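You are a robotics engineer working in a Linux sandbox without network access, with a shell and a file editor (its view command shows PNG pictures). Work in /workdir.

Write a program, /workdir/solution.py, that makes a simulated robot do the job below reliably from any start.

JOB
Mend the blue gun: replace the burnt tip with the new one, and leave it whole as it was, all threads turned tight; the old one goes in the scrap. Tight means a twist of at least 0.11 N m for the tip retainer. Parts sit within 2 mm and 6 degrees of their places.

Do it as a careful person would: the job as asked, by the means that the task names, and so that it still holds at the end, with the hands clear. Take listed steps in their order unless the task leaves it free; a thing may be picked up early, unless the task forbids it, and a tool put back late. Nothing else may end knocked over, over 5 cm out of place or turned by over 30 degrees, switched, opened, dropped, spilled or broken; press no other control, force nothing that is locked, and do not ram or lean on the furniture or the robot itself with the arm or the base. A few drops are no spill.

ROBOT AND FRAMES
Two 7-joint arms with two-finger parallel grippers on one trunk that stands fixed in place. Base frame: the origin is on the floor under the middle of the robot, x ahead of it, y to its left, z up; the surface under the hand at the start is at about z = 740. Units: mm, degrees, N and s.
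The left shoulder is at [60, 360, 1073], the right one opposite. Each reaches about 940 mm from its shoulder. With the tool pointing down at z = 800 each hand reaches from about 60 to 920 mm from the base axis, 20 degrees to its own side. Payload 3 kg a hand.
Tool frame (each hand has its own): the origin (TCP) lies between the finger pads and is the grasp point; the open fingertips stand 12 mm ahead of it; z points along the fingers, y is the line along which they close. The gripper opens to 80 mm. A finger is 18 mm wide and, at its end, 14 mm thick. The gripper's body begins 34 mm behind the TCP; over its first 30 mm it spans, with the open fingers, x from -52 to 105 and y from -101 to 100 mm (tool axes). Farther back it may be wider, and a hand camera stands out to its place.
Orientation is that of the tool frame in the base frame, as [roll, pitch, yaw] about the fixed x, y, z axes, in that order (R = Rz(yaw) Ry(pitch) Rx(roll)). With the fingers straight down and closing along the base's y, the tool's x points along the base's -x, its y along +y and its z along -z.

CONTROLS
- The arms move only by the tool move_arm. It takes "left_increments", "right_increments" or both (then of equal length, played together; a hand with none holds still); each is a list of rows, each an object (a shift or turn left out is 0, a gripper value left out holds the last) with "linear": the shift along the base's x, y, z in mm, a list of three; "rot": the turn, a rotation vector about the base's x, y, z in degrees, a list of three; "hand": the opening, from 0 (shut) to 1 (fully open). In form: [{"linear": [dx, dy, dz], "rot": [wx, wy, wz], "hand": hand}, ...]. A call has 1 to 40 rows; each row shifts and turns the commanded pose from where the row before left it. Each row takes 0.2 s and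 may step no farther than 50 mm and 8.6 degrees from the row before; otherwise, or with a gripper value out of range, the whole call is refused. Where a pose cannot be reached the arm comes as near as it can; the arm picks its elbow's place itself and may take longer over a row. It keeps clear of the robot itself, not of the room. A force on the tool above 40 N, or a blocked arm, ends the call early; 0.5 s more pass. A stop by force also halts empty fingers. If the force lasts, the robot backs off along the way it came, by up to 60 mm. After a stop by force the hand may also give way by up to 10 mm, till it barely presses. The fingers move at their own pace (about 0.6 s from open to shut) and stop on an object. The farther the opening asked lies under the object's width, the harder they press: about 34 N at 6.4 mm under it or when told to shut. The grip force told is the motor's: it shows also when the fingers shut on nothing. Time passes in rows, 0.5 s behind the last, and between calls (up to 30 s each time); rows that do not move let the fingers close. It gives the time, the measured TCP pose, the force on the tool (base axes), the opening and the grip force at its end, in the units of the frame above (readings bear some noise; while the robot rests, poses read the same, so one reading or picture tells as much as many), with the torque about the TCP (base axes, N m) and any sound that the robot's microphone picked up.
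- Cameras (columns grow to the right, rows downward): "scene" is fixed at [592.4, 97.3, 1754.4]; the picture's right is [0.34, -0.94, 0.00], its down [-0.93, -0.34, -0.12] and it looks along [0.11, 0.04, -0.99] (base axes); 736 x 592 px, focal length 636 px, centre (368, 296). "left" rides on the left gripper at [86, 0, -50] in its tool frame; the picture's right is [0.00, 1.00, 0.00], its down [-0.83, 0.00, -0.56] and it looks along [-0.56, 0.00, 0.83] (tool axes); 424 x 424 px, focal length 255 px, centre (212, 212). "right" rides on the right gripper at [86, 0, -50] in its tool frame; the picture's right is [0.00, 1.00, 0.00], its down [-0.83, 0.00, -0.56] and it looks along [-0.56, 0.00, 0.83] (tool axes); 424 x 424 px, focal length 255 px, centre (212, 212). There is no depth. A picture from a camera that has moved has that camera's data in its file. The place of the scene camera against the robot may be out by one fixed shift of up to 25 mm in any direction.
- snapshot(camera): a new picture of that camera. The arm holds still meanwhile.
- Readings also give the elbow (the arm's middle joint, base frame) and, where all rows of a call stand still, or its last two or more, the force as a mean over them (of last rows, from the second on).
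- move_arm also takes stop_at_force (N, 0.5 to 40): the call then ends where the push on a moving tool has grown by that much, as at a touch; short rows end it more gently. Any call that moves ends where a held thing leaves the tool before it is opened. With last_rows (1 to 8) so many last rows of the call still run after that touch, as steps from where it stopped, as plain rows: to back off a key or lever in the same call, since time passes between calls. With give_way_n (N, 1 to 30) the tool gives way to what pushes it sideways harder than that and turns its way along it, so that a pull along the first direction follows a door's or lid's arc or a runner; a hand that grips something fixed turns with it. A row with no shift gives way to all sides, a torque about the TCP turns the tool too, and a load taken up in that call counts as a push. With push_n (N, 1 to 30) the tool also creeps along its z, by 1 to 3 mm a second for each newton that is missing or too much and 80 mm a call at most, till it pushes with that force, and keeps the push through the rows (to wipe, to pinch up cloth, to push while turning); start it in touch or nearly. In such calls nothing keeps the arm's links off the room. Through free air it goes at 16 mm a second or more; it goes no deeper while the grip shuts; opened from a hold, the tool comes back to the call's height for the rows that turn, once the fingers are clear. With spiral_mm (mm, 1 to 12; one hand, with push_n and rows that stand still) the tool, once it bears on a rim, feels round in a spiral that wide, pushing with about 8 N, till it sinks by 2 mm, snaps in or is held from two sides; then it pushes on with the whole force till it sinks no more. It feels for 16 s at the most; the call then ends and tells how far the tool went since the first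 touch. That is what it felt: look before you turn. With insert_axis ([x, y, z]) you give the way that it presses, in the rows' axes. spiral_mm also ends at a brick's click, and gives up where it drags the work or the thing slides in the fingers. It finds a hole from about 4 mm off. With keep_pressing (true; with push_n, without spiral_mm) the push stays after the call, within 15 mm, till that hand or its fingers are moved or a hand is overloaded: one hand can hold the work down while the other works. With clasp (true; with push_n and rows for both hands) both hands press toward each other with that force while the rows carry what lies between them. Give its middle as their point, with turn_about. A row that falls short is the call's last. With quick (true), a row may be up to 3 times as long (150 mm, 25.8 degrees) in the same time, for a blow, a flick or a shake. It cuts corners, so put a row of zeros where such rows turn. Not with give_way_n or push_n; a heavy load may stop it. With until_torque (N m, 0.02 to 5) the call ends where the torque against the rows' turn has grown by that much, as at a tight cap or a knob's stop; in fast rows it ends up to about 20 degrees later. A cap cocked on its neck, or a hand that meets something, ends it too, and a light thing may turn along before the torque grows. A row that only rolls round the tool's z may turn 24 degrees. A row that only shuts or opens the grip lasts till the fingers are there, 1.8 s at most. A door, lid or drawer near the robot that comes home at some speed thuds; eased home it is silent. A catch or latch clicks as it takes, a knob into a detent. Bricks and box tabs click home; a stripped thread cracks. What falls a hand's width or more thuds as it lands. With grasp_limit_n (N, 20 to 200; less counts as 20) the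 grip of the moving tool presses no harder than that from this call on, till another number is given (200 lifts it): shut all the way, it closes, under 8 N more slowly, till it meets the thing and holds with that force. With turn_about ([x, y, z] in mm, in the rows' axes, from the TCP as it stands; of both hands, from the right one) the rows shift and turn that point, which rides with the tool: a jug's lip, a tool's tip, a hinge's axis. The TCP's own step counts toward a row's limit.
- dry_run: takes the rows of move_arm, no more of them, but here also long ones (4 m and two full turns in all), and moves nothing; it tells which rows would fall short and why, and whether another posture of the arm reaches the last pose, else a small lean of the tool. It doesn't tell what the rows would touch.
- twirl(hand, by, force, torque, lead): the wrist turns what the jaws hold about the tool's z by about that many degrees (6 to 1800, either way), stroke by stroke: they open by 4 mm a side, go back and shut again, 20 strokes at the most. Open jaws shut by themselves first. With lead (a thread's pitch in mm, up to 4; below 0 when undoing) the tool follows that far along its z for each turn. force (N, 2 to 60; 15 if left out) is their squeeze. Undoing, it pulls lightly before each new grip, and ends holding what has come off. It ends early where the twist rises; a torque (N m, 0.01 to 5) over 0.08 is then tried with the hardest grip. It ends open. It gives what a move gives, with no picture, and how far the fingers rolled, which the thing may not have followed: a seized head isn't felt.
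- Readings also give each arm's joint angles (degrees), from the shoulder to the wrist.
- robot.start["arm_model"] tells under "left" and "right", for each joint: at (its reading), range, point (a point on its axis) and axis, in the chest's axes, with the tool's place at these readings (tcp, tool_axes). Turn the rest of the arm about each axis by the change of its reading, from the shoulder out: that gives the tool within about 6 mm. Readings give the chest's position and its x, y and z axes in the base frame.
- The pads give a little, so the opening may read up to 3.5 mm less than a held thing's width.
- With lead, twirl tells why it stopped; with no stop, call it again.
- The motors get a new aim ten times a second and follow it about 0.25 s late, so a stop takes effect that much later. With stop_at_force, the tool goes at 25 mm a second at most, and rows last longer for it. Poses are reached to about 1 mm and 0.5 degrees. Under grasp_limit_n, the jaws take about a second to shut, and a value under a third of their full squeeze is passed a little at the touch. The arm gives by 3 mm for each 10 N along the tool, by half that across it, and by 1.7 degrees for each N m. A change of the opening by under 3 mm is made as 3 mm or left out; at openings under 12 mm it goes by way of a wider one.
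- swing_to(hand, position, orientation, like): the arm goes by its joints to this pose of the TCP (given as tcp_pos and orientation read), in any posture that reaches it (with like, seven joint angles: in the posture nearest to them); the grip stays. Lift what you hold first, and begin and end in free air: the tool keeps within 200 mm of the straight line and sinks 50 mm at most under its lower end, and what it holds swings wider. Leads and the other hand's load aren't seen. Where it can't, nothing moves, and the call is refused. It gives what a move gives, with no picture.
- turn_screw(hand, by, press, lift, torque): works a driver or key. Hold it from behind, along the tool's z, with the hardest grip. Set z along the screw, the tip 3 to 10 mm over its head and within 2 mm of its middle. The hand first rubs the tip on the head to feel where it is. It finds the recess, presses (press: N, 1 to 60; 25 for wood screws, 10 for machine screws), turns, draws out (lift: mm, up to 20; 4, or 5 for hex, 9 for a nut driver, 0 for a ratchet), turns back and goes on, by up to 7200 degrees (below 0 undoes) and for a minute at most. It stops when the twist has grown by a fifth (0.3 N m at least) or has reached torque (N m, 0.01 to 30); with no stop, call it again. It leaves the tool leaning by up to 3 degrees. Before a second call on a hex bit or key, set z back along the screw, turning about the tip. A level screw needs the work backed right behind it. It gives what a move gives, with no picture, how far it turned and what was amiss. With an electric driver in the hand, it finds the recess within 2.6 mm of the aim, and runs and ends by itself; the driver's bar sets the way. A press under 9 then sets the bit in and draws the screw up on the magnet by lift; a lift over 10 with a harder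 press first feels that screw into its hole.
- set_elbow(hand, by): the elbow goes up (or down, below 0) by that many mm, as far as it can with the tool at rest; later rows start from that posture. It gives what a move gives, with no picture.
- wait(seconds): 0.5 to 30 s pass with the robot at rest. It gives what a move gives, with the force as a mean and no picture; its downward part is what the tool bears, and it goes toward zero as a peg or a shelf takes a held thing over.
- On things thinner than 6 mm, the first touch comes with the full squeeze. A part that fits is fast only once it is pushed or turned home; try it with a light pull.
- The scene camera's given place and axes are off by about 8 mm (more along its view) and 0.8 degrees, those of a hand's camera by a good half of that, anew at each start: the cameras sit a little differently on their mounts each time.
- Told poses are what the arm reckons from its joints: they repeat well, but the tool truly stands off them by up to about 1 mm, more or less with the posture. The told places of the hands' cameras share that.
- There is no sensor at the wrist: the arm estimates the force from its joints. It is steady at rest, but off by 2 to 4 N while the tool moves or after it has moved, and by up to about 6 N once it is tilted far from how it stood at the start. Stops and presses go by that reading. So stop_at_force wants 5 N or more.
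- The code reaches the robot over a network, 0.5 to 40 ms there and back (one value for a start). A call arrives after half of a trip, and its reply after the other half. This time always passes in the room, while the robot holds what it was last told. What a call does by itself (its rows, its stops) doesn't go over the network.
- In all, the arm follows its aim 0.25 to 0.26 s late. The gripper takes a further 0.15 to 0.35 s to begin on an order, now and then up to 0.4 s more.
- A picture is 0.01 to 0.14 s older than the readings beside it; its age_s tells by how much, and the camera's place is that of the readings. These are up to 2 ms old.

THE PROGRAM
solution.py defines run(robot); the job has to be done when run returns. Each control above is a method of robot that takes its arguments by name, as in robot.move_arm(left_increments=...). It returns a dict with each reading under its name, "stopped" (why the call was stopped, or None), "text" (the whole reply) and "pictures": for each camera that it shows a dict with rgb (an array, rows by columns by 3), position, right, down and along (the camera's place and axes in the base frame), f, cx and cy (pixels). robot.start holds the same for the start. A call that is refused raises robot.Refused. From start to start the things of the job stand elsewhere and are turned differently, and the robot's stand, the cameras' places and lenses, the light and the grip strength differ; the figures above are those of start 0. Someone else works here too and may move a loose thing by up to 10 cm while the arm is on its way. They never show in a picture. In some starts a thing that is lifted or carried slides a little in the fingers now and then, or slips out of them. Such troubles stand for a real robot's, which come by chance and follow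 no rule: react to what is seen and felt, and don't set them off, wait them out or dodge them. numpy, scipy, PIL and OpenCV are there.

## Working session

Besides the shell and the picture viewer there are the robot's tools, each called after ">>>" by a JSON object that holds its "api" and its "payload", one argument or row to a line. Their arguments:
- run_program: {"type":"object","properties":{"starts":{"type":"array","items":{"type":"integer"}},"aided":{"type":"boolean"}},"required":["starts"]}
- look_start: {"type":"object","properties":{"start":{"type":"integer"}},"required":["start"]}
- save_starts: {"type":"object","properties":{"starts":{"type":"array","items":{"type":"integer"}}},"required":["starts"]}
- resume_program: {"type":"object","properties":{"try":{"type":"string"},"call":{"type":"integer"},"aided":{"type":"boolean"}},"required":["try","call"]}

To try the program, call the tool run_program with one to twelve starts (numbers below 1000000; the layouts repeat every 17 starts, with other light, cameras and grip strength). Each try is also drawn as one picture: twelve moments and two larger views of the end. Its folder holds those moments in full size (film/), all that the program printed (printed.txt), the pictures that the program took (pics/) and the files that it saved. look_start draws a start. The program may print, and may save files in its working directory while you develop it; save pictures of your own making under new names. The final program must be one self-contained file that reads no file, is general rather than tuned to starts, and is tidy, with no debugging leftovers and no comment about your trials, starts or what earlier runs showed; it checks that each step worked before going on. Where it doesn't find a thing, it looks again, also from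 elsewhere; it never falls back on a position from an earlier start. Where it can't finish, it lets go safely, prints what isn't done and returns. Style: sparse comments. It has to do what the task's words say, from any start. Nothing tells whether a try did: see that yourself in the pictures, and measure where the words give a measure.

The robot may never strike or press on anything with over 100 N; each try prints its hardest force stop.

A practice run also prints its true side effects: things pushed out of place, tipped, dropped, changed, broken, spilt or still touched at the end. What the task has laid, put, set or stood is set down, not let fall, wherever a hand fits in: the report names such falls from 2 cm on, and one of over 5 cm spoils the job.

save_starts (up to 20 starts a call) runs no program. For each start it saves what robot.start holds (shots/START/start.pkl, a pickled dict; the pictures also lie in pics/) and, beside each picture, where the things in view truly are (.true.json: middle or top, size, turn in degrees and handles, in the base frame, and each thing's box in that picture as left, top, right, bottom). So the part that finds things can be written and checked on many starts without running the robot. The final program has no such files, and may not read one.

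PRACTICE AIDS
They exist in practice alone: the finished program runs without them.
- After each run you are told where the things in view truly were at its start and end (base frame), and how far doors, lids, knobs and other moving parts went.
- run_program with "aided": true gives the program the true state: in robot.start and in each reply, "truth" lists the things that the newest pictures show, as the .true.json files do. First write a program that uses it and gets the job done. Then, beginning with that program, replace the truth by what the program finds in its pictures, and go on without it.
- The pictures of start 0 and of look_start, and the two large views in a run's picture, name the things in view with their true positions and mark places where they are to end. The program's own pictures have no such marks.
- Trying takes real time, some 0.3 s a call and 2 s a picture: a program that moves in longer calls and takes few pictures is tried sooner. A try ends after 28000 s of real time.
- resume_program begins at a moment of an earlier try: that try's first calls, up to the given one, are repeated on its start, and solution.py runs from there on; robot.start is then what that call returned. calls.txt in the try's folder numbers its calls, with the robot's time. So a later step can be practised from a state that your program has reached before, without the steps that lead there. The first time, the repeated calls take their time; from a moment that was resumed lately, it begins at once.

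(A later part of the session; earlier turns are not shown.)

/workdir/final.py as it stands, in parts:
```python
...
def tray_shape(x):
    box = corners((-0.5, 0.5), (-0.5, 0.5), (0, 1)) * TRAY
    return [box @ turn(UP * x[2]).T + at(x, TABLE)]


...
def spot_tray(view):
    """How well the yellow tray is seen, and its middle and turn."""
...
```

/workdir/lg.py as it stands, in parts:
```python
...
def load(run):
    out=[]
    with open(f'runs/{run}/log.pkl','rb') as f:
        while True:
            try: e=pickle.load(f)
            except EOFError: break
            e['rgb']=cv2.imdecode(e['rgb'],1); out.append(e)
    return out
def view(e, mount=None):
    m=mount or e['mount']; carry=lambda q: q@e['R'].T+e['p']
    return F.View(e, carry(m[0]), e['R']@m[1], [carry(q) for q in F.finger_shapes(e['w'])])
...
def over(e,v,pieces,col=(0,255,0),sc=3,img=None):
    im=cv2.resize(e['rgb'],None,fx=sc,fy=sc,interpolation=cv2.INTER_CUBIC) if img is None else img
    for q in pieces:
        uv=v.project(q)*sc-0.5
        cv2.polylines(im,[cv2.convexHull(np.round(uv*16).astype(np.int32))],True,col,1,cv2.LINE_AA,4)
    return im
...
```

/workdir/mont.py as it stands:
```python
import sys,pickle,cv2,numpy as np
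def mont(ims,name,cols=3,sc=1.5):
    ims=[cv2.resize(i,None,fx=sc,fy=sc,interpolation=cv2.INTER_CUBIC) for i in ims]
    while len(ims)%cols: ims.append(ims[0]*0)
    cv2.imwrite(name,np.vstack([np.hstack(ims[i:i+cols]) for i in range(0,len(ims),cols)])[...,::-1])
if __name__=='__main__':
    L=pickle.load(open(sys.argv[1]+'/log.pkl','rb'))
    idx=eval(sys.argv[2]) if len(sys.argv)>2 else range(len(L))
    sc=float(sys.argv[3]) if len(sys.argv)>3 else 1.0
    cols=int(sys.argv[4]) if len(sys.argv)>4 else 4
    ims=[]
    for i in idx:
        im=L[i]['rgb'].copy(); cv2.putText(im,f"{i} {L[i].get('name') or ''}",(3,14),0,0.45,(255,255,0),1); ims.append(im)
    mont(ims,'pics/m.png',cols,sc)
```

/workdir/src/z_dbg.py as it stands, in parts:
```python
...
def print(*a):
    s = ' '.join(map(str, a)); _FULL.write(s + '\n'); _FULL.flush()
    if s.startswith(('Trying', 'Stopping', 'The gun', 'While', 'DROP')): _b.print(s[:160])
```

View /workdir/start0/pics/000_scene.png

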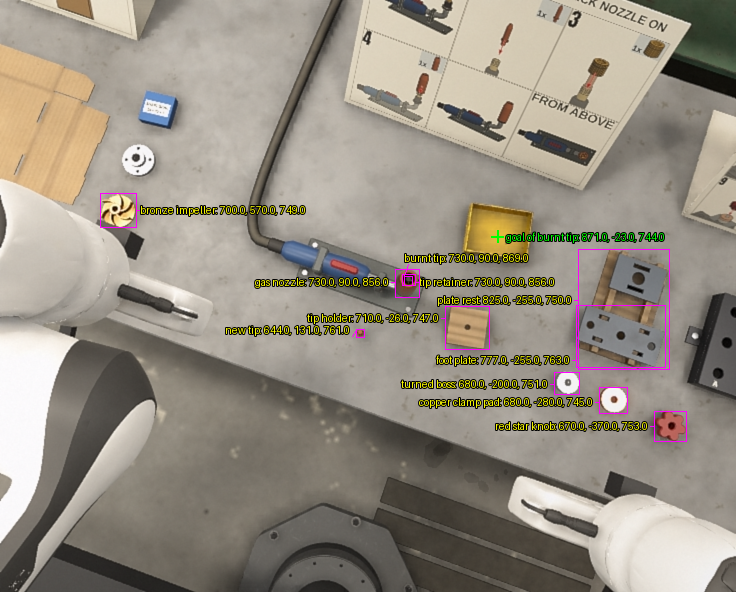

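```bash
cd /workdir && cat show.sh brief.sh lg.py u10.py u12.py; for s in 11 12 13 14 15 16 4 5; do echo "=== $s"; ./brief.sh 018_start$s 150; done
```

```text
#!/bin/bash
sed 's/  */ /g; s/np.float64//g; s/array//g; s/\[ /[/g' runs/$1/full.txt | cut -c1-${2:-170}
#!/bin/bash
./show.sh $1 400 | grep -E '^(Trying|Stopping|The gun|While|DROP| >>| PIC.*\|)|thud|crack|limit|left the|rolled' | sed -E 's/^(#[0-9]+ [0-9]+s [LR] [^ ]+).*(fingers rolled.{0,40}).*/\1 \2/; s/^(#[0-9]+ [0-9]+s [LR] [^ ]+).*(p\[[^]]*\]).*(w[0-9.]+) J[-0-9]+/\1 \2 \3/' | cut -c1-${2:-150}
import pickle, numpy as np, cv2, sys
import importlib
import final as F
from mont import mont
np.set_printoptions(precision=2, suppress=True, linewidth=200)
def load(run):
    out=[]
    with open(f'runs/{run}/log.pkl','rb') as f:
        while True:
            try: e=pickle.load(f)
            except EOFError: break
            e['rgb']=cv2.imdecode(e['rgb'],1); out.append(e)
    return out
def view(e, mount=None):
    m=mount or e['mount']; carry=lambda q: q@e['R'].T+e['p']
    return F.View(e, carry(m[0]), e['R']@m[1], [carry(q) for q in F.finger_shapes(e['w'])])
def truth(e,name):
    for t in e['truth'] or []:
        if t['name']==name: return t
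def over(e,v,pieces,col=(0,255,0),sc=3,img=None):
    im=cv2.resize(e['rgb'],None,fx=sc,fy=sc,interpolation=cv2.INTER_CUBIC) if img is None else img
    for q in pieces:
        uv=v.project(q)*sc-0.5
        cv2.polylines(im,[cv2.convexHull(np.round(uv*16).astype(np.int32))],True,col,1,cv2.LINE_AA,4)
    return im
def crop(im,v,p,r=60,sc=3):
    u,w=(v.project(p)*sc).astype(int); r*=sc
    im=cv2.copyMakeBorder(im,r,r,r,r,cv2.BORDER_CONSTANT)
    u=np.clip(u,0,im.shape[1]-2*r); w=np.clip(w,0,im.shape[0]-2*r)
    return im[w:w+2*r,u:u+2*r]
from lg import *
from u5 import P
import sys
run=sys.argv[1]; idx=eval(sys.argv[2]); part=P[sys.argv[3]]; pos=np.array(eval(sys.argv[4]),float)
L=load(run); ims=[]
for i in idx:
    e=L[i]; v=view(e)
    print(i,e['name'],[(round(s,2),m.round()) for s,m,a in F.spot_part(v,part)])
    ims.append(crop(cv2.resize(e['rgb'],None,fx=2,fy=2),v,pos,80,2))
    c=cv2.cvtColor(cv2.resize((v.colour[part.colour]*255).astype(np.uint8),None,fx=2,fy=2),cv2.COLOR_GRAY2RGB)
    ims.append(crop(c,v,pos,80,2))
cv2.imwrite('m.png',np.vstack([np.hstack(ims[k::2]) for k in (0,1)])[...,::-1])
from lg import *
from tjob import job
import sys,re
def setup(run):
    s=int(run.split('start')[1])%17; j=job(s); L=load(run); j.overview=[view(L[2]),view(L[3])]
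    return j,L
if __name__=='__main__':
  for run,idx,name,noz,near in (('017_start5',range(19,23),'new',(729.9,-308.8),(733,-171)),('017_start6',range(14,28),'old',(709.7,-101.3),(744,-27)),('017_start6',range(11,13),'retainer',(709.7,-101.3),(761,-243)),('017_start3',range(10,19),'retainer',(726,-186),(714,-33))):
    j,L=setup(run); j.nozzle.put('bench',F.at(noz,740)); j.retainer.place=None; j.old.place=None; part=getattr(j,name); part.place=None
    for i in idx:
        v=j.single_out(view(L[i]),part)
        print(run,i,name,[(round(d,2),m.round().tolist(),any(f.share(part.colour,part.shape(m-a*part.length/2,a))>0.4 for f in j.overview)) for d,(m,a) in j.sightings(v,part,F.at(near,740))],j.nozzle.middle().round(),j.nozzle.axis.round(1))
=== 11
 PIC 2 survey | new tip (659, -90, 761) tilt 0 yaw -149 | gas nozzle (730, -10, 856) tilt 0 yaw -90 | scrap (858, 17, 744) tilt None yaw 96 | tip hold
 >> find new tip at [659.5 -89.9 761.5] err [0.5 0.1 0.5] true tilt 0
 >> survey [730.4 -9.1 818. ] 91 tray [858.3 17.7 96.8] tip [659.5 -89.9 740. ] left
 PIC 4 measure_gun/gun_views | burnt tip (730, -10, 869) tilt 0 yaw -90
 >> measure_gun [730.2, -10.12, 818.0] -0.80
 >> plan_park p[634.1 57.9 786. ] yaw 0 lean 0 axis [0. 0. 1.]
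 PIC 6 park/check_hold | tip retainer (730, -10, 856) tilt 0 yaw -90 | gas nozzle (634, 57, 947) tilt 0 yaw -90
 >> check_hold base [-0.1 -0. 46. ] pitch 0 sure True nozzle at [634.4 56.7 947.5] err [0.4 -0.3 0.5] true tilt 0
 PIC 7 set_aside/park | gas nozzle (644, 46, 756) tilt 90 yaw -68
DROP nozzle at [634.3 58. 862.5]
Trying again: the nozzle was dropped for practice.
 >> find nozzle at [644.3 46.3 756.4] err [0.3 0.3 0.4] true tilt 90
#36 132s L take_off/unscrew fingers rolled: -980.0 strokes: 6
#37 148s L take_off/unscrew fingers rolled: -180.0 strokes: 2 stopped: it has come
 >> plan_park p[650.2 197.9 754.4] yaw 0 lean 0 axis [0. 0. 1.]
 PIC 9 park/check_hold | tip retainer (651, 197, 920) tilt 0 yaw -90
 >> check_hold base [-0. 0. 14.4] pitch 0 sure True retainer at [650.7 197.6 918.7] err [-0.3 0.6 -1.3] true tilt 0
 PIC 10 set_aside/park | tip retainer (621, 207, 751) tilt 90 yaw -110
DROP retainer at [650.4 198. 800.3]
Trying again: the retainer was dropped for practice.
 >> find retainer at [621.3 207.2 750.9] err [0.3 0.2 -0.1] true tilt 90
 PIC 12 scrap/check_hold | burnt tip (852, 21, 930) tilt 26 yaw 95
 >> check_hold base [-0.1 0. 33. ] pitch 0 sure True burnt tip at [852.4 21.3 930. ] err [0.4 0.3 0. ] true tilt 26
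 PIC 13 scrap/seen_in_tray | burnt tip (854, 36, 750) tilt 94 yaw -99 | scrap (856, 17, 744) tilt None yaw 96
 >> seen_in_tray True
 >> locate axis [0.0, 0.0, 1.0] new tip at [659.6 -90.1 761.5] err [0.6 -0.1 0.5] true tilt 0
 >> grasp left new tip p[659.6 -90.1 768. ] yaw -90 pitch 0 open 25 square True
 PIC 17 seat_tip/pick_up | new tip (659, -175, 746) tilt 94 yaw 178
DROP new tip at [659. -90.2 824.7]
Trying again: the new tip was dropped for practice.
 >> find new tip at [659.8 -174.5 745.1] err [0.8 0.5 -0.9] true tilt 94
 >> locate axis [-0.01, 1.0, -0.06] new tip at [658.7 -174.4 745.7] err [-0.3 0.6 -0.3] true tilt 94
 >> grasp right new tip p[658.7 -172. 752.4] yaw 90 pitch 0 open 25 square True
 >> plan_park p[596.3 -101. 753.4] yaw 150 lean 3 axis [-0.9 0.5 -0.1]
 PIC 22 park/check_hold | new tip (600, -103, 915) tilt 90 yaw -121
 >> check_hold base [24.1 0. 5.5] pitch -93 sure True new tip at [598.9 -102.9 915.2] err [-1.1 0.1 0.2] true tilt 90
 PIC 23 pick_up/locate | new tip (597, -105, 746) tilt 94 yaw -123
 >> locate axis [-0.84, 0.55, -0.06] new tip at [597.2 -105.1 745.7] err [0.2 -0.1 -0.3] true tilt 94
 >> grasp left new tip p[595.1 -103.7 752.4] yaw -33 pitch 0 open 25 square True
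 >> plan_park p[698.2 312.1 753.4] yaw -90 lean 3 axis [-0. 1. -0.1]
 PIC 26 park/check_hold | new tip (698, 309, 916) tilt 90 yaw 180
 >> check_hold base [-24.1 0. 5.4] pitch 93 sure True new tip at [698. 309.3 916.1] err [-0. 0.3 0.1] true tilt 90
 PIC 27 pick_up/locate | new tip (697, 310, 746) tilt 94 yaw 180
 >> locate axis [-0.0, 1.0, -0.06] new tip at [697. 310.1 745.7] err [-0. 0.1 -0.3] true tilt 94
 >> grasp left new tip p[697. 315.5 755.6] yaw 90 pitch 45 open 25 square True
 PIC 30 set_on/check_hold | new tip (748, 14, 905) tilt 4 yaw 55
 >> check_hold base [10.6 0. 23. ] pitch -48 sure True new tip at [745.4 16.1 905.6] err [-2.6 2.1 0.6] true tilt 4
 PIC 31 set_on/check_hold | new tip (749, 15, 901) tilt 12 yaw 55
 >> check_hold base [10.6 0. 23. ] pitch -48 sure True new tip at [745.3 17.4 901.4] err [-3.7 2.4 0.4] true tilt 12
#200 424s L seat_tip/set_on p[736.4 21.4 965.6] w0.0 heard: thud stopped in row 1 (left hand): the held thing left the tool; the commanded pose is now
 PIC 32 seat_tip/set_on | new tip (810, -63, 753) tilt 78 yaw 158 | burnt tip (855, 36, 750) tilt 94 yaw -98 | scrap (857, 16, 744) tilt None yaw 97
Trying again: the new tip slipped out of the fingers.
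 PIC 33 seen_on_gun/gun_views | new tip (836, -66, 746) tilt 94 yaw -3
 >> seen_on_gun new tip False -108.0
 >> find new tip at [838. -67.5 745.1] err [2. -1.5 -0.9] true tilt 94
 >> locate axis [0.04, 1.0, -0.06] new tip at [836.6 -65.1 745.7] err [0.6 0.9 -0.3] true tilt 94
 >> grasp right new tip p[821. -76.6 755.3] yaw -90 pitch 30 open 80 square False
 >> plan_park p[608.7 -108.2 755.4] yaw -30 lean 33 axis [-0.8 0.5 -0.1]
 PIC 47 park/check_hold | new tip (597, -98, 915) tilt 95 yaw 76
 >> check_hold base [-12.7 -0.8 2.2] pitch 123 sure False new tip at [598.5 -101.6 915.3] err [1.5 -3.6 0.3] true tilt 95
 PIC 48 pick_up/locate | new tip (593, -103, 746) tilt 94 yaw -138
Trying again: the new tip is not seen where it was.
 >> find new tip at [594.6 -104.6 745.1] err [1.6 -1.6 -0.9] true tilt 94
 >> locate axis [-0.68, 0.73, -0.06] new tip at [596.3 -109.7 745.7] err [3.3 -6.7 -0.3] true tilt 94
Trying again: the new tip could not be reached.
 >> locate axis [-0.68, 0.73, -0.06] new tip at [596.1 -108.7 745.7] err [3.1 -5.7 -0.3] true tilt 94
Trying again: the new tip could not be reached.
 >> locate axis [-0.69, 0.72, -0.06] new tip at [596.2 -108.3 745.7] err [3.2 -5.3 -0.3] true tilt 94
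Trying again: the new tip could not be reached.
 >> locate axis [-0.69, 0.72, -0.06] new tip at [596.1 -108.3 745.7] err [3.1 -5.3 -0.3] true tilt 94
Trying again: the new tip could not be reached.
 >> locate axis [-0.69, 0.72, -0.06] new tip at [595.9 -107.7 745.7] err [2.9 -4.7 -0.3] true tilt 94
Trying again: the new tip could not be reached.
 >> locate axis [-0.69, 0.72, -0.06] new tip at [595.9 -107. 745.7] err [2.9 -4. -0.3] true tilt 94
Trying again: the new tip could not be reached.
 >> locate axis [-0.69, 0.72, -0.06] new tip at [596.8 -108.3 745.7] err [3.8 -5.3 -0.3] true tilt 94
Trying again: the new tip could not be reached.
 >> locate axis [-0.7, 0.71, -0.06] new tip at [596.4 -108. 745.7] err [3.4 -5. -0.3] true tilt 94
Trying again: the new tip could not be reached.
 >> locate axis [-0.7, 0.71, -0.06] new tip at [596.5 -107.5 745.7] err [3.5 -4.5 -0.3] true tilt 94
Trying again: the new tip could not be reached.
 >> locate axis [-0.7, 0.71, -0.06] new tip at [596.7 -107.9 745.7] err [3.7 -4.9 -0.3] true tilt 94
Trying again: the new tip could not be reached.
 >> locate axis [-0.71, 0.71, -0.06] new tip at [596.5 -107.8 745.7] err [3.5 -4.8 -0.3] true tilt 94
Trying again: the new tip could not be reached.
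 >> locate axis [-0.7, 0.71, -0.06] new tip at [596.7 -108.2 745.7] err [3.7 -5.2 -0.3] true tilt 94
Trying again: the new tip could not be reached.
 >> locate axis [-0.69, 0.72, -0.06] new tip at [596.9 -107.6 745.7] err [3.9 -4.6 -0.3] true tilt 94
Trying again: the new tip could not be reached.
 >> locate axis [-0.7, 0.71, -0.06] new tip at [596.7 -107.7 745.7] err [3.7 -4.7 -0.3] true tilt 94
Trying again: the new tip could not be reached.
 >> locate axis [-0.71, 0.71, -0.06] new tip at [596.8 -107.8 745.7] err [3.8 -4.8 -0.3] true tilt 94
Trying again: the new tip could not be reached.
 >> locate axis [-0.7, 0.71, -0.06] new tip at [596.5 -107.2 745.7] err [3.5 -4.2 -0.3] true tilt 94
Trying again: the new tip could not be reached.
 >> locate axis [-0.71, 0.7, -0.06] new tip at [596.3 -107.1 745.7] err [3.3 -4.1 -0.3] true tilt 94
Trying again: the new tip could not be reached.
 >> locate axis [-0.71, 0.7, -0.06] new tip at [596.9 -107.8 745.7] err [3.9 -4.8 -0.3] true tilt 94
Trying again: the new tip could not be reached.
 >> locate axis [-0.71, 0.7, -0.06] new tip at [597. -107.8 745.7] err [4. -4.8 -0.3] true tilt 94
Trying again: the new tip could not be reached.
 >> locate axis [-0.71, 0.7, -0.06] new tip at [597. -107.7 745.7] err [4. -4.7 -0.3] true tilt 94
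Trying again: the new tip could not be reached.
 >> locate axis [-0.71, 0.7, -0.06] new tip at [597. -107.4 745.7] err [4. -4.4 -0.3] true tilt 94
Trying again: the new tip could not be reached.
Stopping: the new tip could not be brought to its place. Not done: seat the new tip, screw the retainer tight, click the nozzle on.
=== 12
 PIC 2 survey | new tip (579, -163, 761) tilt 0 yaw 41 | gas nozzle (730, -110, 856) tilt 0 yaw -90 | scrap (908, -210, 744) tilt None yaw -83 | tip h
 >> find new tip at [581. -162.5 761.5] err [2. 0.5 0.5] true tilt 0
 >> survey [732.4 -106.2 818. ] 91 tray [909.2 -211.7 94.5] tip [581. -162.5 740. ] right
 PIC 4 measure_gun/gun_views | burnt tip (730, -110, 869) tilt 0 yaw -90
 >> measure_gun [730.11, -110.73, 818.0] -1.31
 >> plan_park p[722.1 -210.8 785.9] yaw 60 lean 0 axis [0. 0. 1.]
 PIC 6 park/check_hold | tip retainer (730, -110, 856) tilt 0 yaw -90 | gas nozzle (723, -209, 948) tilt 0 yaw -30
 >> check_hold base [-0.1 -0. 45.9] pitch 0 sure True nozzle at [722.4 -209.9 948.3] err [-0.6 -0.9 0.3] true tilt 0
#33 124s R take_off/unscrew fingers rolled: -950.0 strokes: 6
#34 142s R take_off/unscrew fingers rolled: -180.0 strokes: 2 stopped: it has come
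 >> plan_park p[642. -74.7 754.4] yaw 0 lean 0 axis [0. 0. 1.]
 PIC 7 park/check_hold | tip retainer (642, -76, 919) tilt 1 yaw 89 | gas nozzle (722, -210, 778) tilt 0 yaw -30
 >> check_hold base [-0.1 -0. 14.4] pitch 0 sure True retainer at [642.3 -76.4 918.8] err [0.3 -0.4 -0.2] true tilt 1
 PIC 8 scrap/check_hold | burnt tip (911, -211, 928) tilt 25 yaw -80
 >> check_hold base [-0.1 0. 35.9] pitch 0 sure True burnt tip at [910.7 -211.6 928.2] err [-0.3 -0.6 0.2] true tilt 25
 PIC 9 find_tray/lookouts | tip retainer (643, -75, 749) tilt 0 yaw 89 | burnt tip (440, -489, 1068) tilt 0 yaw -90
Trying again: the scrap tray is not seen where it was.
 PIC 10 scrap/check_hold | burnt tip (910, -205, 931) tilt 25 yaw -80
 >> check_hold base [-0.1 0. 35.9] pitch 0 sure True burnt tip at [909. -205.6 931.1] err [-1. -0.6 0.1] true tilt 25
 PIC 11 find_tray/lookouts | burnt tip (441, -489, 1069) tilt 0 yaw -90
Trying again: the scrap tray is not seen where it was.
 PIC 12 scrap/check_hold | burnt tip (910, -205, 927) tilt 25 yaw -79
 >> check_hold base [-0.1 0. 35.9] pitch 0 sure True burnt tip at [909.2 -206.1 927.6] err [-0.8 -1.1 0.6] true tilt 25
 PIC 13 find_tray/lookouts | burnt tip (440, -489, 1066) tilt 1 yaw -90
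Trying again: the scrap tray is not seen where it was.
 PIC 14 scrap/check_hold | burnt tip (911, -206, 929) tilt 24 yaw -80
 >> check_hold base [-0.1 0. 38.9] pitch 0 sure True burnt tip at [910.9 -206.6 927.7] err [-0.1 -0.6 -1.3] true tilt 24
 PIC 15 find_tray/lookouts | burnt tip (441, -490, 1066) tilt 1 yaw -90
Trying again: the scrap tray is not seen where it was.
 PIC 16 scrap/check_hold | burnt tip (910, -206, 931) tilt 23 yaw -80
 >> check_hold base [-0.1 0. 38.9] pitch 0 sure True burnt tip at [909.7 -206.5 930.5] err [-0.3 -0.5 -0.5] true tilt 23
 PIC 17 find_tray/lookouts | burnt tip (440, -490, 1066) tilt 2 yaw -90
Trying again: the scrap tray is not seen where it was.
 PIC 18 scrap/check_hold | burnt tip (911, -207, 931) tilt 23 yaw -79
 >> check_hold base [-0.1 0. 38.9] pitch 0 sure True burnt tip at [911.2 -207.1 930.4] err [0.2 -0.1 -0.6] true tilt 23
 PIC 19 find_tray/lookouts | burnt tip (441, -490, 1066) tilt 2 yaw -90
Trying again: the scrap tray is not seen where it was.
 PIC 20 scrap/check_hold | burnt tip (911, -207, 931) tilt 23 yaw -80
 >> check_hold base [-0.1 0. 38.9] pitch 0 sure True burnt tip at [910.7 -207.7 931. ] err [-0.3 -0.7 -0. ] true tilt 23
 PIC 21 find_tray/lookouts | burnt tip (440, -490, 1066) tilt 2 yaw -90
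Trying again: the scrap tray is not seen where it was.
 PIC 22 scrap/check_hold | burnt tip (909, -206, 930) tilt 20 yaw -80
 >> check_hold base [-0.1 0. 38.9] pitch 0 sure True burnt tip at [909.6 -206.8 930.7] err [0.6 -0.8 0.7] true tilt 20
 PIC 23 find_tray/lookouts | burnt tip (441, -489, 1066) tilt 4 yaw -90
< truncated lines 211-751 >
...plan_park p[634.6 145.6 760. ] yaw -180 lean 15 axis [-0.6 -0.8 0. ]
 PIC 90 park/check_hold | gas nozzle (641, 144, 924) tilt 88 yaw -83
 >> check_hold base [26. -29.1 11.1] pitch -75 sure False nozzle at [638.4 144.6 925. ] err [-2.6 0.6 1. ] true tilt 88
 >> plan_park p[642.6 193.6 760. ] yaw -180 lean 15 axis [-0.6 -0.8 0. ]
 PIC 91 park/check_hold | gas nozzle (648, 193, 923) tilt 88 yaw -83
 >> check_hold base [26. -29.1 11.1] pitch -75 sure False nozzle at [646.1 193.2 924.5] err [-1.9 0.2 1.5] true tilt 88
 >> plan_park p[631.1 95.8 760. ] yaw -150 lean 15 axis [-0.2 -1. 0. ]
 PIC 92 park/check_hold | gas nozzle (636, 98, 924) tilt 88 yaw -55
 >> check_hold base [26. -29.1 11.1] pitch -75 sure False nozzle at [634.6 97.7 925.6] err [-1.4 -0.3 1.6] true tilt 88
 >> plan_park p[634.6 201.6 760. ] yaw -180 lean 15 axis [-0.6 -0.8 0. ]
 PIC 93 park/check_hold | gas nozzle (641, 202, 924) tilt 88 yaw -83
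 >> check_hold base [26. -29.1 11.1] pitch -75 sure False nozzle at [638.5 202.3 925.7] err [-2.5 0.3 1.7] true tilt 88
 PIC 94 pick_up/locate | gas nozzle (641, 202, 755) tilt 90 yaw -90
 >> locate axis [-1.0, 0.01, 0.0] nozzle at [641.8 201.5 756. ] err [0.8 -0.5 1. ] true tilt 90
 >> grasp left nozzle p[637.8 201.5 760. ] yaw -0 pitch 0 open 48 square True
 PIC 97 pick_up/close_on | gas nozzle (644, 200, 756) tilt 90 yaw -90
Trying again: the nozzle slipped out of the fingers.
 PIC 98 find/lookouts | gas nozzle (644, 200, 755) tilt 90 yaw -90
 >> find nozzle at [645.1 200.4 756.4] err [1.1 0.4 1.4] true tilt 90
 >> locate axis [-1.0, -0.01, 0.0] nozzle at [644.8 199.7 756. ] err [0.8 -0.3 1. ] true tilt 90
 >> grasp left nozzle p[629.4 199.5 760. ] yaw 1 pitch 0 open 48 square True
 >> plan_park p[640.8 89.9 760. ] yaw 30 lean 0 axis [-0.9 -0.5 0. ]
 PIC 102 park/check_hold | gas nozzle (654, 96, 924) tilt 90 yaw -60
 >> check_hold base [-53.4 0. 4. ] pitch 90 sure True nozzle at [654.8 97.5 924.6] err [0.8 1.5 0.6] true tilt 90
 PIC 103 pick_up/locate | gas nozzle (653, 97, 755) tilt 90 yaw -60
 >> locate axis [-0.86, -0.51, 0.0] nozzle at [654.6 96.9 756. ] err [1.6 -0.1 1. ] true tilt 90
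 >> grasp left nozzle p[662.5 113.9 762.6] yaw 30 pitch -20 open 64 square False
 >> plan_park p[647.6 101.4 762.5] yaw 30 lean 20 axis [-0.9 -0.5 0. ]
 PIC 106 park/check_hold | gas nozzle (633, 93, 925) tilt 90 yaw -62
 >> check_hold base [-19. 0.6 13.8] pitch 70 sure False nozzle at [634.4 93.7 924.6] err [1.4 0.7 -0.4] true tilt 90
 PIC 107 pick_up/locate | gas nozzle (639, 82, 756) tilt 90 yaw -59
 >> locate axis [-0.86, -0.51, 0.0] nozzle at [640.6 81.8 756. ] err [1.6 -0.2 0. ] true tilt 90
 >> grasp left nozzle p[636.7 80.6 759.9] yaw -61 pitch -15 open 80 square False
Trying again: the fingers missed the nozzle.
 PIC 110 pick_up/locate | gas nozzle (639, 84, 755) tilt 90 yaw -59
 >> locate axis [-0.86, -0.51, 0.0] nozzle at [639.7 84. 756. ] err [0.7 -0. 1. ] true tilt 90
 >> grasp left nozzle p[636.3 82. 760. ] yaw 31 pitch 0 open 41 square True
Trying again: the fingers missed the nozzle.
 PIC 113 pick_up/locate | tip holder (664, 15, 747) tilt 0 yaw -109
 >> locate axis [-0.86, -0.51, 0.0] nozzle at [639.6 83.7 756. ] err [0.6 -0.3 1. ] true tilt 90
 >> grasp left nozzle p[636.2 81.6 760. ] yaw -149 pitch 0 open 41 square True
Trying again: the fingers missed the nozzle.
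 PIC 116 pick_up/locate | tip holder (665, 14, 747) tilt 0 yaw -109
 >> locate axis [-0.86, -0.51, 0.0] nozzle at [639.6 83.5 756. ] err [0.6 -0.5 1. ] true tilt 90
 >> grasp left nozzle p[648.6 88.3 762.2] yaw 56 pitch -15 open 80 square False
 >> plan_park p[698.2 400.6 762.1] yaw -90 lean 15 axis [0.4 0.9 0. ]
 PIC 119 park/check_hold | gas nozzle (698, 407, 923) tilt 93 yaw 177
 >> check_hold base [-22.9 -16.1 12.5] pitch 75 sure False nozzle at [698.2 409. 924.9] err [0.2 2. 1.9] true tilt 93
 PIC 120 pick_up/locate | gas nozzle (699, 407, 756) tilt 90 yaw 180
 >> locate axis [-0.01, 1.0, 0.0] nozzle at [699.2 406.3 756. ] err [0.2 -0.7 0. ] true tilt 90
 >> grasp left nozzle p[699.1 413.1 758.8] yaw 90 pitch 45 open 48 square True
 PIC 123 set_on/check_hold | gas nozzle (740, 116, 955) tilt 0 yaw 113
 >> check_hold base [29.9 0. 33.6] pitch -45 sure True nozzle at [740.8 115.7 954.7] err [0.8 -0.3 -0.3] true tilt 0
 PIC 124 seen_on_gun/gun_views | gas nozzle (730, 90, 866) tilt 0 yaw 113
 >> seen_on_gun nozzle True 9.5
 PIC 126 seen_on_gun/gun_views | gas nozzle (730, 90, 856) tilt 0 yaw 112
 >> seen_on_gun nozzle True -0.5
The gun is mended.
=== 4
 PIC 2 survey | new tip (715, 11, 761) tilt 0 yaw -28 | gas nozzle (730, 90, 856) tilt 0 yaw -90 | burnt tip (730, 90, 869) tilt 0 yaw -90 | scrap (82
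 >> find new tip at [717.5 11.4 761.5] err [2.5 0.4 0.5] true tilt 0
 >> survey [730.8 92.8 818. ] 90 tray [824.2 9.8 80.9] tip [717.5 11.4 740. ] left
 >> measure_gun [730.07, 89.72, 818.0] -0.78
 >> plan_park p[634.1 137.7 786. ] yaw 0 lean 0 axis [0. 0. 1.]
 PIC 6 park/check_hold | tip retainer (730, 90, 856) tilt 0 yaw -90 | gas nozzle (634, 138, 947) tilt 0 yaw -90
 >> check_hold base [0. 0. 46.] pitch 0 sure True nozzle at [634.2 137.8 947.2] err [0.2 -0.2 0.2] true tilt 0
 PIC 7 set_aside/park | gas nozzle (639, 139, 756) tilt 90 yaw -99
DROP nozzle at [634.2 137.6 861.7]
Trying again: the nozzle was dropped for practice.
 >> find nozzle at [639.4 139.6 756.4] err [0.4 0.6 0.4] true tilt 90
#37 116s L take_off/unscrew fingers rolled: -810.0 strokes: 6
#38 147s L take_off/unscrew fingers rolled: -360.0 strokes: 3 stopped: it has come
 >> plan_park p[662.1 -46.3 754.4] yaw 0 lean 0 axis [0. 0. 1.]
 PIC 9 park/check_hold | tip retainer (662, -46, 919) tilt 1 yaw -90
 >> check_hold base [0. 0. 14.4] pitch 0 sure True retainer at [662.5 -46. 918.7] err [0.5 0. -0.3] true tilt 1
 PIC 10 scrap/check_hold | burnt tip (810, 16, 931) tilt 10 yaw -100
 >> check_hold base [0. -0. 33.] pitch 0 sure True burnt tip at [809.8 16.4 931.6] err [-0.2 0.4 0.6] true tilt 10
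 PIC 11 scrap/seen_in_tray | tip retainer (662, -46, 749) tilt 0 yaw -90 | burnt tip (822, 26, 750) tilt 94 yaw 42 | scrap (822, 11, 744) tilt None ya
 >> seen_in_tray True
 >> locate axis [0.0, 0.0, 1.0] new tip at [715.7 10.7 761.5] err [0.7 -0.3 0.5] true tilt 0
 >> grasp left new tip p[715.7 10.7 768. ] yaw 45 pitch 0 open 25 square True
 PIC 15 set_on/check_hold | new tip (730, 120, 903) tilt 0 yaw -72
 >> check_hold base [-0.1 0. 27.8] pitch 0 sure True new tip at [730. 119.8 902.7] err [0. -0.2 -0.3] true tilt 0
 PIC 16 seen_on_gun/gun_views | new tip (730, 90, 869) tilt 0 yaw -73
 >> seen_on_gun new tip True 0.0
 >> locate axis [0.0, 0.0, 1.0] retainer at [661.9 -45.7 749.2] err [-0.1 0.3 0.2] true tilt 0
 >> grasp left retainer p[661.9 -45.7 754.5] yaw 0 pitch 0 open 37 square True
 PIC 21 screw_on/pick_up | tip retainer (584, -45, 751) tilt 90 yaw -90
DROP retainer at [661.7 -45.8 801.5]
Trying again: the retainer was dropped for practice.
 >> find retainer at [585.2 -44.6 749.2] err [1.2 0.4 -1.8] true tilt 90
 >> locate axis [1.0, 0.02, 0.0] retainer at [584. -45. 750.3] err [-0. 0. -0.7] true tilt 90
 >> grasp left retainer p[586.3 -44.9 754.2] yaw -179 pitch -15 open 37 square True
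 >> plan_park p[664.8 -12.5 756.2] yaw -120 lean 50 axis [-0. 0. 1.]
 PIC 26 park/check_hold | tip retainer (666, -11, 922) tilt 25 yaw -30
 >> check_hold base [-9.9 0. 6.6] pitch 75 sure False retainer at [665.7 -10.2 920.8] err [-0.3 0.8 -1.2] true tilt 25
 PIC 27 pick_up/locate | tip retainer (663, -17, 749) tilt 0 yaw -31
 >> locate axis [0.0, 0.0, 1.0] retainer at [663.1 -17. 749.2] err [0.1 0. 0.2] true tilt 0
 >> grasp left retainer p[663.1 -17. 754.5] yaw 0 pitch 0 open 37 square True
 PIC 30 set_on/check_hold | tip retainer (729, 119, 927) tilt 0 yaw -31
 >> check_hold base [0. -0. 14.4] pitch 0 sure True retainer at [730. 119.1 926.2] err [1. 0.1 -0.8] true tilt 0
 PIC 31 seen_on_gun/gun_views | tip retainer (730, 90, 859) tilt 0 yaw -31
 >> seen_on_gun retainer True 3.0
#175 428s L screw_on fingers rolled: 1130.0 strokes: 7
#176 449s L screw_on fingers rolled: 12.0 strokes: 2 stopped: the twist at 
#177 461s L screw_on fingers rolled: 2.0 strokes: 2 stopped: the twist at t
 PIC 33 seen_on_gun/gun_views | tip retainer (730, 90, 856) tilt 0 yaw -88
 >> seen_on_gun retainer True 0.0
 >> locate axis [0.99, -0.16, 0.0] nozzle at [639. 139. 756.] err [0. 0. 0.] true tilt 90
 >> grasp left nozzle p[643. 138.4 760. ] yaw -9 pitch 0 open 48 square True
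 >> plan_park p[662.5 -8.3 760.1] yaw -150 lean 0 axis [-0.9 -0.5 0. ]
 PIC 38 park/check_hold | gas nozzle (667, -5, 924) tilt 90 yaw 120
 >> check_hold base [42.1 0. 4.1] pitch -90 sure True nozzle at [665.8 -5.2 924.7] err [-1.2 -0.2 0.7] true tilt 90
 PIC 39 pick_up/locate | gas nozzle (663, -1, 756) tilt 90 yaw 120
 >> locate axis [-0.86, -0.51, 0.0] nozzle at [664.5 -1.4 756. ] err [1.5 -0.4 0. ] true tilt 90
 >> grasp left nozzle p[651.3 -9.2 760. ] yaw 31 pitch 0 open 41 square True
 >> plan_park p[658.4 -19.6 760.1] yaw 60 lean 0 axis [-0.5 -0.9 0. ]
 PIC 42 park/check_hold | gas nozzle (666, -7, 925) tilt 90 yaw 150
 >> check_hold base [-53.4 0. 4.1] pitch 90 sure True nozzle at [665.8 -6.3 925. ] err [-0.2 0.7 0. ] true tilt 90
 PIC 43 pick_up/locate | gas nozzle (658, -3, 756) tilt 90 yaw 151
 >> locate axis [-0.5, -0.87, 0.0] nozzle at [659.3 -3. 756. ] err [1.3 -0. 0. ] true tilt 90
 >> grasp left nozzle p[651.6 -16.4 760. ] yaw -70 pitch 0 open 80 square False
 >> plan_park p[666.1 -16.1 760.1] yaw -90 lean 0 axis [-0.8 -0.6 0. ]
 PIC 46 park/check_hold | gas nozzle (669, 13, 925) tilt 90 yaw 171 | tip holder (567, 54, 747) tilt 0 yaw -89
 >> check_hold base [34.3 29.1 4.1] pitch -90 sure False nozzle at [665.8 -6.3 925.7] err [-3.2 -19.3 0.7] true tilt 90
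 >> plan_park p[646.6 54.6 760.1] yaw 30 lean 0 axis [0.9 -0.3 0. ]
 PIC 47 park/check_hold | gas nozzle (620, 42, 925) tilt 90 yaw -69
 >> check_hold base [34.3 29.1 4.1] pitch -90 sure False nozzle at [638.4 49.5 925.7] err [18.4 7.5 0.7] true tilt 90
 >> plan_park p[675. -42.8 760.1] yaw -60 lean 0 axis [-0.3 -0.9 0. ]
 PIC 48 park/check_hold | gas nozzle (663, -16, 924) tilt 90 yaw -159
 >> check_hold base [34.3 29.1 4.1] pitch -90 sure False nozzle at [670.9 -34.7 925.2] err [7.9 -18.7 1.2] true tilt 90
 >> plan_park p[678.1 15.9 760.1] yaw -90 lean 0 axis [-0.8 -0.6 0. ]
 PIC 49 park/check_hold | gas nozzle (682, 46, 925) tilt 91 yaw 171
 >> check_hold base [34.3 29.1 4.1] pitch -90 sure False nozzle at [678.9 26.2 925.5] err [-3.1 -19.8 0.5] true tilt 91
 PIC 50 pick_up/locate | gas nozzle (677, 47, 756) tilt 90 yaw 173
 >> locate axis [-0.12, -0.99, 0.0] nozzle at [677.8 46.4 756. ] err [0.8 -0.6 0. ] true tilt 90
 >> grasp left nozzle p[677. 39.6 758.8] yaw -97 pitch 45 open 48 square True
 PIC 53 set_on/check_hold | gas nozzle (741, 118, 953) tilt 0 yaw -57
 >> check_hold base [29.8 -0. 33.7] pitch -45 sure True nozzle at [740.8 118.6 953.9] err [-0.2 0.6 0.9] true tilt 0
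 PIC 54 seen_on_gun/gun_views | gas nozzle (730, 90, 862) tilt 0 yaw -57
 >> seen_on_gun nozzle True 6.0
 PIC 56 seen_on_gun/gun_views | gas nozzle (730, 90, 856) tilt 0 yaw -57
 >> seen_on_gun nozzle True -0.5
The gun is mended.
=== 5
 PIC 2 survey | new tip (683, -113, 761) tilt 0 yaw 113 | gas nozzle (730, -210, 856) tilt 0 yaw -90 | burnt tip (730, -210, 869) tilt 0 yaw -90 | scr
 >> find new tip at [683.1 -113.4 761.5] err [0.1 -0.4 0.5] true tilt 0
 >> survey [731.5 -209.6 818. ] 90 tray [842.1 -227. 118.7] tip [683.1 -113.4 740. ] right
 >> measure_gun [730.35, -209.37, 818.0] -0.81
 >> plan_park p[746.4 -297.4 786.1] yaw 60 lean 0 axis [0. 0. 1.]
 PIC 6 park/check_hold | tip retainer (730, -210, 856) tilt 0 yaw -90 | gas nozzle (746, -298, 948) tilt 0 yaw -30
 >> check_hold base [0. -0. 46.1] pitch 0 sure True nozzle at [746.5 -296.8 947.7] err [0.5 1.2 -0.3] true tilt 0
#33 124s R take_off/unscrew fingers rolled: -950.0 strokes: 6
#34 142s R take_off/unscrew fingers rolled: -180.0 strokes: 2 stopped: it has come
 >> plan_park p[634.2 -185.4 754.4] yaw 0 lean 0 axis [0. 0. 1.]
 PIC 7 park/check_hold | tip retainer (634, -185, 918) tilt 0 yaw 90 | gas nozzle (747, -298, 778) tilt 0 yaw -30
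 >> check_hold base [-0.1 -0. 14.4] pitch 0 sure True retainer at [633.5 -184.5 919. ] err [-0.5 0.5 1. ] true tilt 0
#44 165s R set_aside/park p[633.6 -182.4 814.6] w20.8 stopped in row 6 (right hand): the force on the tool passed its limit at 61 N (the readings are 
Trying again: the right arm was stopped: stopped in row 6 (right hand): the force on the tool passed its limit at 61 N (the readings are from after th
 >> plan_park p[634.3 -185.4 754.4] yaw 30 lean 0 axis [0. 0. 1.]
 PIC 8 park/check_hold | tip retainer (635, -186, 917) tilt 1 yaw 120
 >> check_hold base [-0.1 -0. 14.4] pitch 0 sure True retainer at [634.9 -186.1 918. ] err [-0.1 -0.1 1. ] true tilt 1
 PIC 9 scrap/check_hold | burnt tip (847, -227, 930) tilt 5 yaw 85
 >> check_hold base [0.1 0. 33.1] pitch 0 sure True burnt tip at [846.1 -226.6 930.6] err [-0.9 0.4 0.6] true tilt 5
 PIC 10 scrap/seen_in_tray | burnt tip (843, -228, 765) tilt 0 yaw 70
 >> seen_in_tray True
 PIC 11 pick_up/locate | tip retainer (634, -186, 749) tilt 0 yaw 120
 >> locate axis [0.0, 0.0, 1.0] new tip at [682.8 -112.9 761.5] err [-0.2 0.1 0.5] true tilt 0
 >> grasp right new tip p[681.8 -112.9 767.9] yaw 0 pitch -15 open 25 square True
 PIC 14 set_on/check_hold | new tip (736, -239, 903) tilt 0 yaw 126
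 >> check_hold base [6.1 0. 27. ] pitch -15 sure True new tip at [736.7 -238.1 902.3] err [0.7 0.9 -0.7] true tilt 0
 PIC 15 seen_on_gun/gun_views | new tip (730, -210, 869) tilt 0 yaw 126
 >> seen_on_gun new tip True 0.5
 >> locate axis [0.0, 0.0, 1.0] retainer at [634.3 -185.3 749.2] err [0.3 0.7 0.2] true tilt 0
 >> grasp right retainer p[634.3 -185.3 754.5] yaw 0 pitch 0 open 37 square True
 PIC 19 pick_up/close_on | tip retainer (555, -158, 749) tilt 0 yaw 115
Trying again: the retainer is not where it was.
Trying again: the retainer is not where it was.
 >> locate axis [0.0, 0.0, 1.0] retainer at [555.1 -157.4 749.2] err [0.1 0.6 0.2] true tilt 0
 >> grasp right retainer p[555.1 -157.4 754.5] yaw 0 pitch 0 open 37 square True
#134 309s R screw_on/pick_up p[555. -157. 799.5] w50.6 heard: thud, thud
DROP retainer at [555.3 -157.1 799.7]
Trying again: the retainer was dropped for practice.
 >> find retainer at [500.4 -605.8 750.9] err [-54.6 -447.8 1.9] true tilt 0
Trying again: the retainer is not seen where it was.
 >> find retainer at [462.2 -618.7 750.9] err [-92.8 -460.7 1.9] true tilt 0
Trying again: the retainer is not seen where it was.
 >> find retainer at [435.8 -482.6 750.9] err [-119.2 -324.6 1.9] true tilt 0
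Trying again: the retainer is not seen where it was.
 >> find retainer at [431. -685.9 750.9] err [-124. -527.9 1.9] true tilt 0
Trying again: the retainer is not seen where it was.
Stopping: the retainer was not found. Not done: find the retainer, screw the retainer tight, click the nozzle on.
```

```bash
cd /workdir && cat > v1.py <<'E'
from lg import *
import sys
run=sys.argv[1]; idx=eval(sys.argv[2]); L=load(run); ims=[]
for i in idx:
    e=L[i]; v=view(e); s,t=F.spot_tray(v); print(i,e['name'],s,t)
    im=e['rgb'].copy()
    if t is not None: im=over(e,v,F.tray_shape(t),sc=1)
    ims.append(np.vstack([im,cv2.cvtColor((v.colour['yellow']*255).astype(np.uint8),cv2.COLOR_GRAY2RGB)]))
cv2.imwrite('m.png',np.hstack(ims)[...,::-1])
E
python3 v1.py 018_start12 '[8,9,10]'; ./brief.sh 018_start12 150 | tail -22
```

```text
8 scrap/check_hold 0.796720124696853 [ 910.65 -209.88   96.2 ]
9 find_tray/lookouts 0.9282382726669312 [ 909.46 -206.33   97.49]
10 scrap/check_hold 0.7998966356512179 [ 911.1  -212.71   74.67]
 >> find new tip at [624. -164.1 745.1] err [2. -1.1 -0.9] true tilt 94
 >> locate axis [-1.0, 0.0, -0.06] new tip at [622.4 -162.7 745.7] err [0.4 0.3 -0.3] true tilt 94
 >> grasp left new tip p[619.9 -162.7 752.4] yaw -0 pitch 0 open 25 square True
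 >> plan_park p[620.2 22.4 753.5] yaw -30 lean 3 axis [-0.9 0.5 -0.1]
 PIC 40 park/check_hold | new tip (621, 20, 916) tilt 91 yaw 61
 >> check_hold base [-24.1 0. 5.6] pitch 93 sure True new tip at [621. 20.6 915.7] err [0. 0.6 -0.3] true tilt 91
 PIC 41 pick_up/locate | new tip (620, 18, 746) tilt 94 yaw 77
 >> locate axis [-0.85, 0.52, -0.06] new tip at [620.7 17.4 745.7] err [0.7 -0.6 -0.3] true tilt 94
 >> grasp right new tip p[623.4 15.7 756.3] yaw 149 pitch 45 open 25 square True
 >> plan_park p[641.7 3.2 756.9] yaw 150 lean 42 axis [-0.9 0.5 -0.1]
 PIC 44 park/check_hold | new tip (638, 6, 916) tilt 91 yaw 62
 >> check_hold base [6.1 0. 19.3] pitch -48 sure False new tip at [638.5 5.3 915.8] err [0.5 -0.7 -0.2] true tilt 91
 PIC 45 pick_up/locate | new tip (634, 3, 746) tilt 94 yaw -128
 >> locate axis [-0.83, 0.55, -0.06] new tip at [635.1 2. 745.7] err [1.1 -1. -0.3] true tilt 94
 >> grasp right new tip p[630.6 4.9 755.6] yaw 147 pitch 45 open 25 square True
#247 570s R seat_tip/set_on p[732.4 -142. 966.5] w0.0 heard: thud stopped in row 18 (right hand): the held thing left the tool; the commanded pose is 
 PIC 48 seat_tip/set_on | new tip (491, -248, 743) tilt 19 yaw 150
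Trying again: the new tip slipped out of the fingers.
#249 573s R seen_on_gun/gun_views p[730.1 -110.5 966.3] w80.1 heard: thud
 PIC 49 seen_on_gun/gun_views | new tip (226, -353, 12) tilt 94 yaw 105
 >> seen_on_gun new tip False -108.0
Stopping: the new tip was not found. Not done: find the new tip, seat the new tip, screw the retainer tight, click the nozzle on.
```

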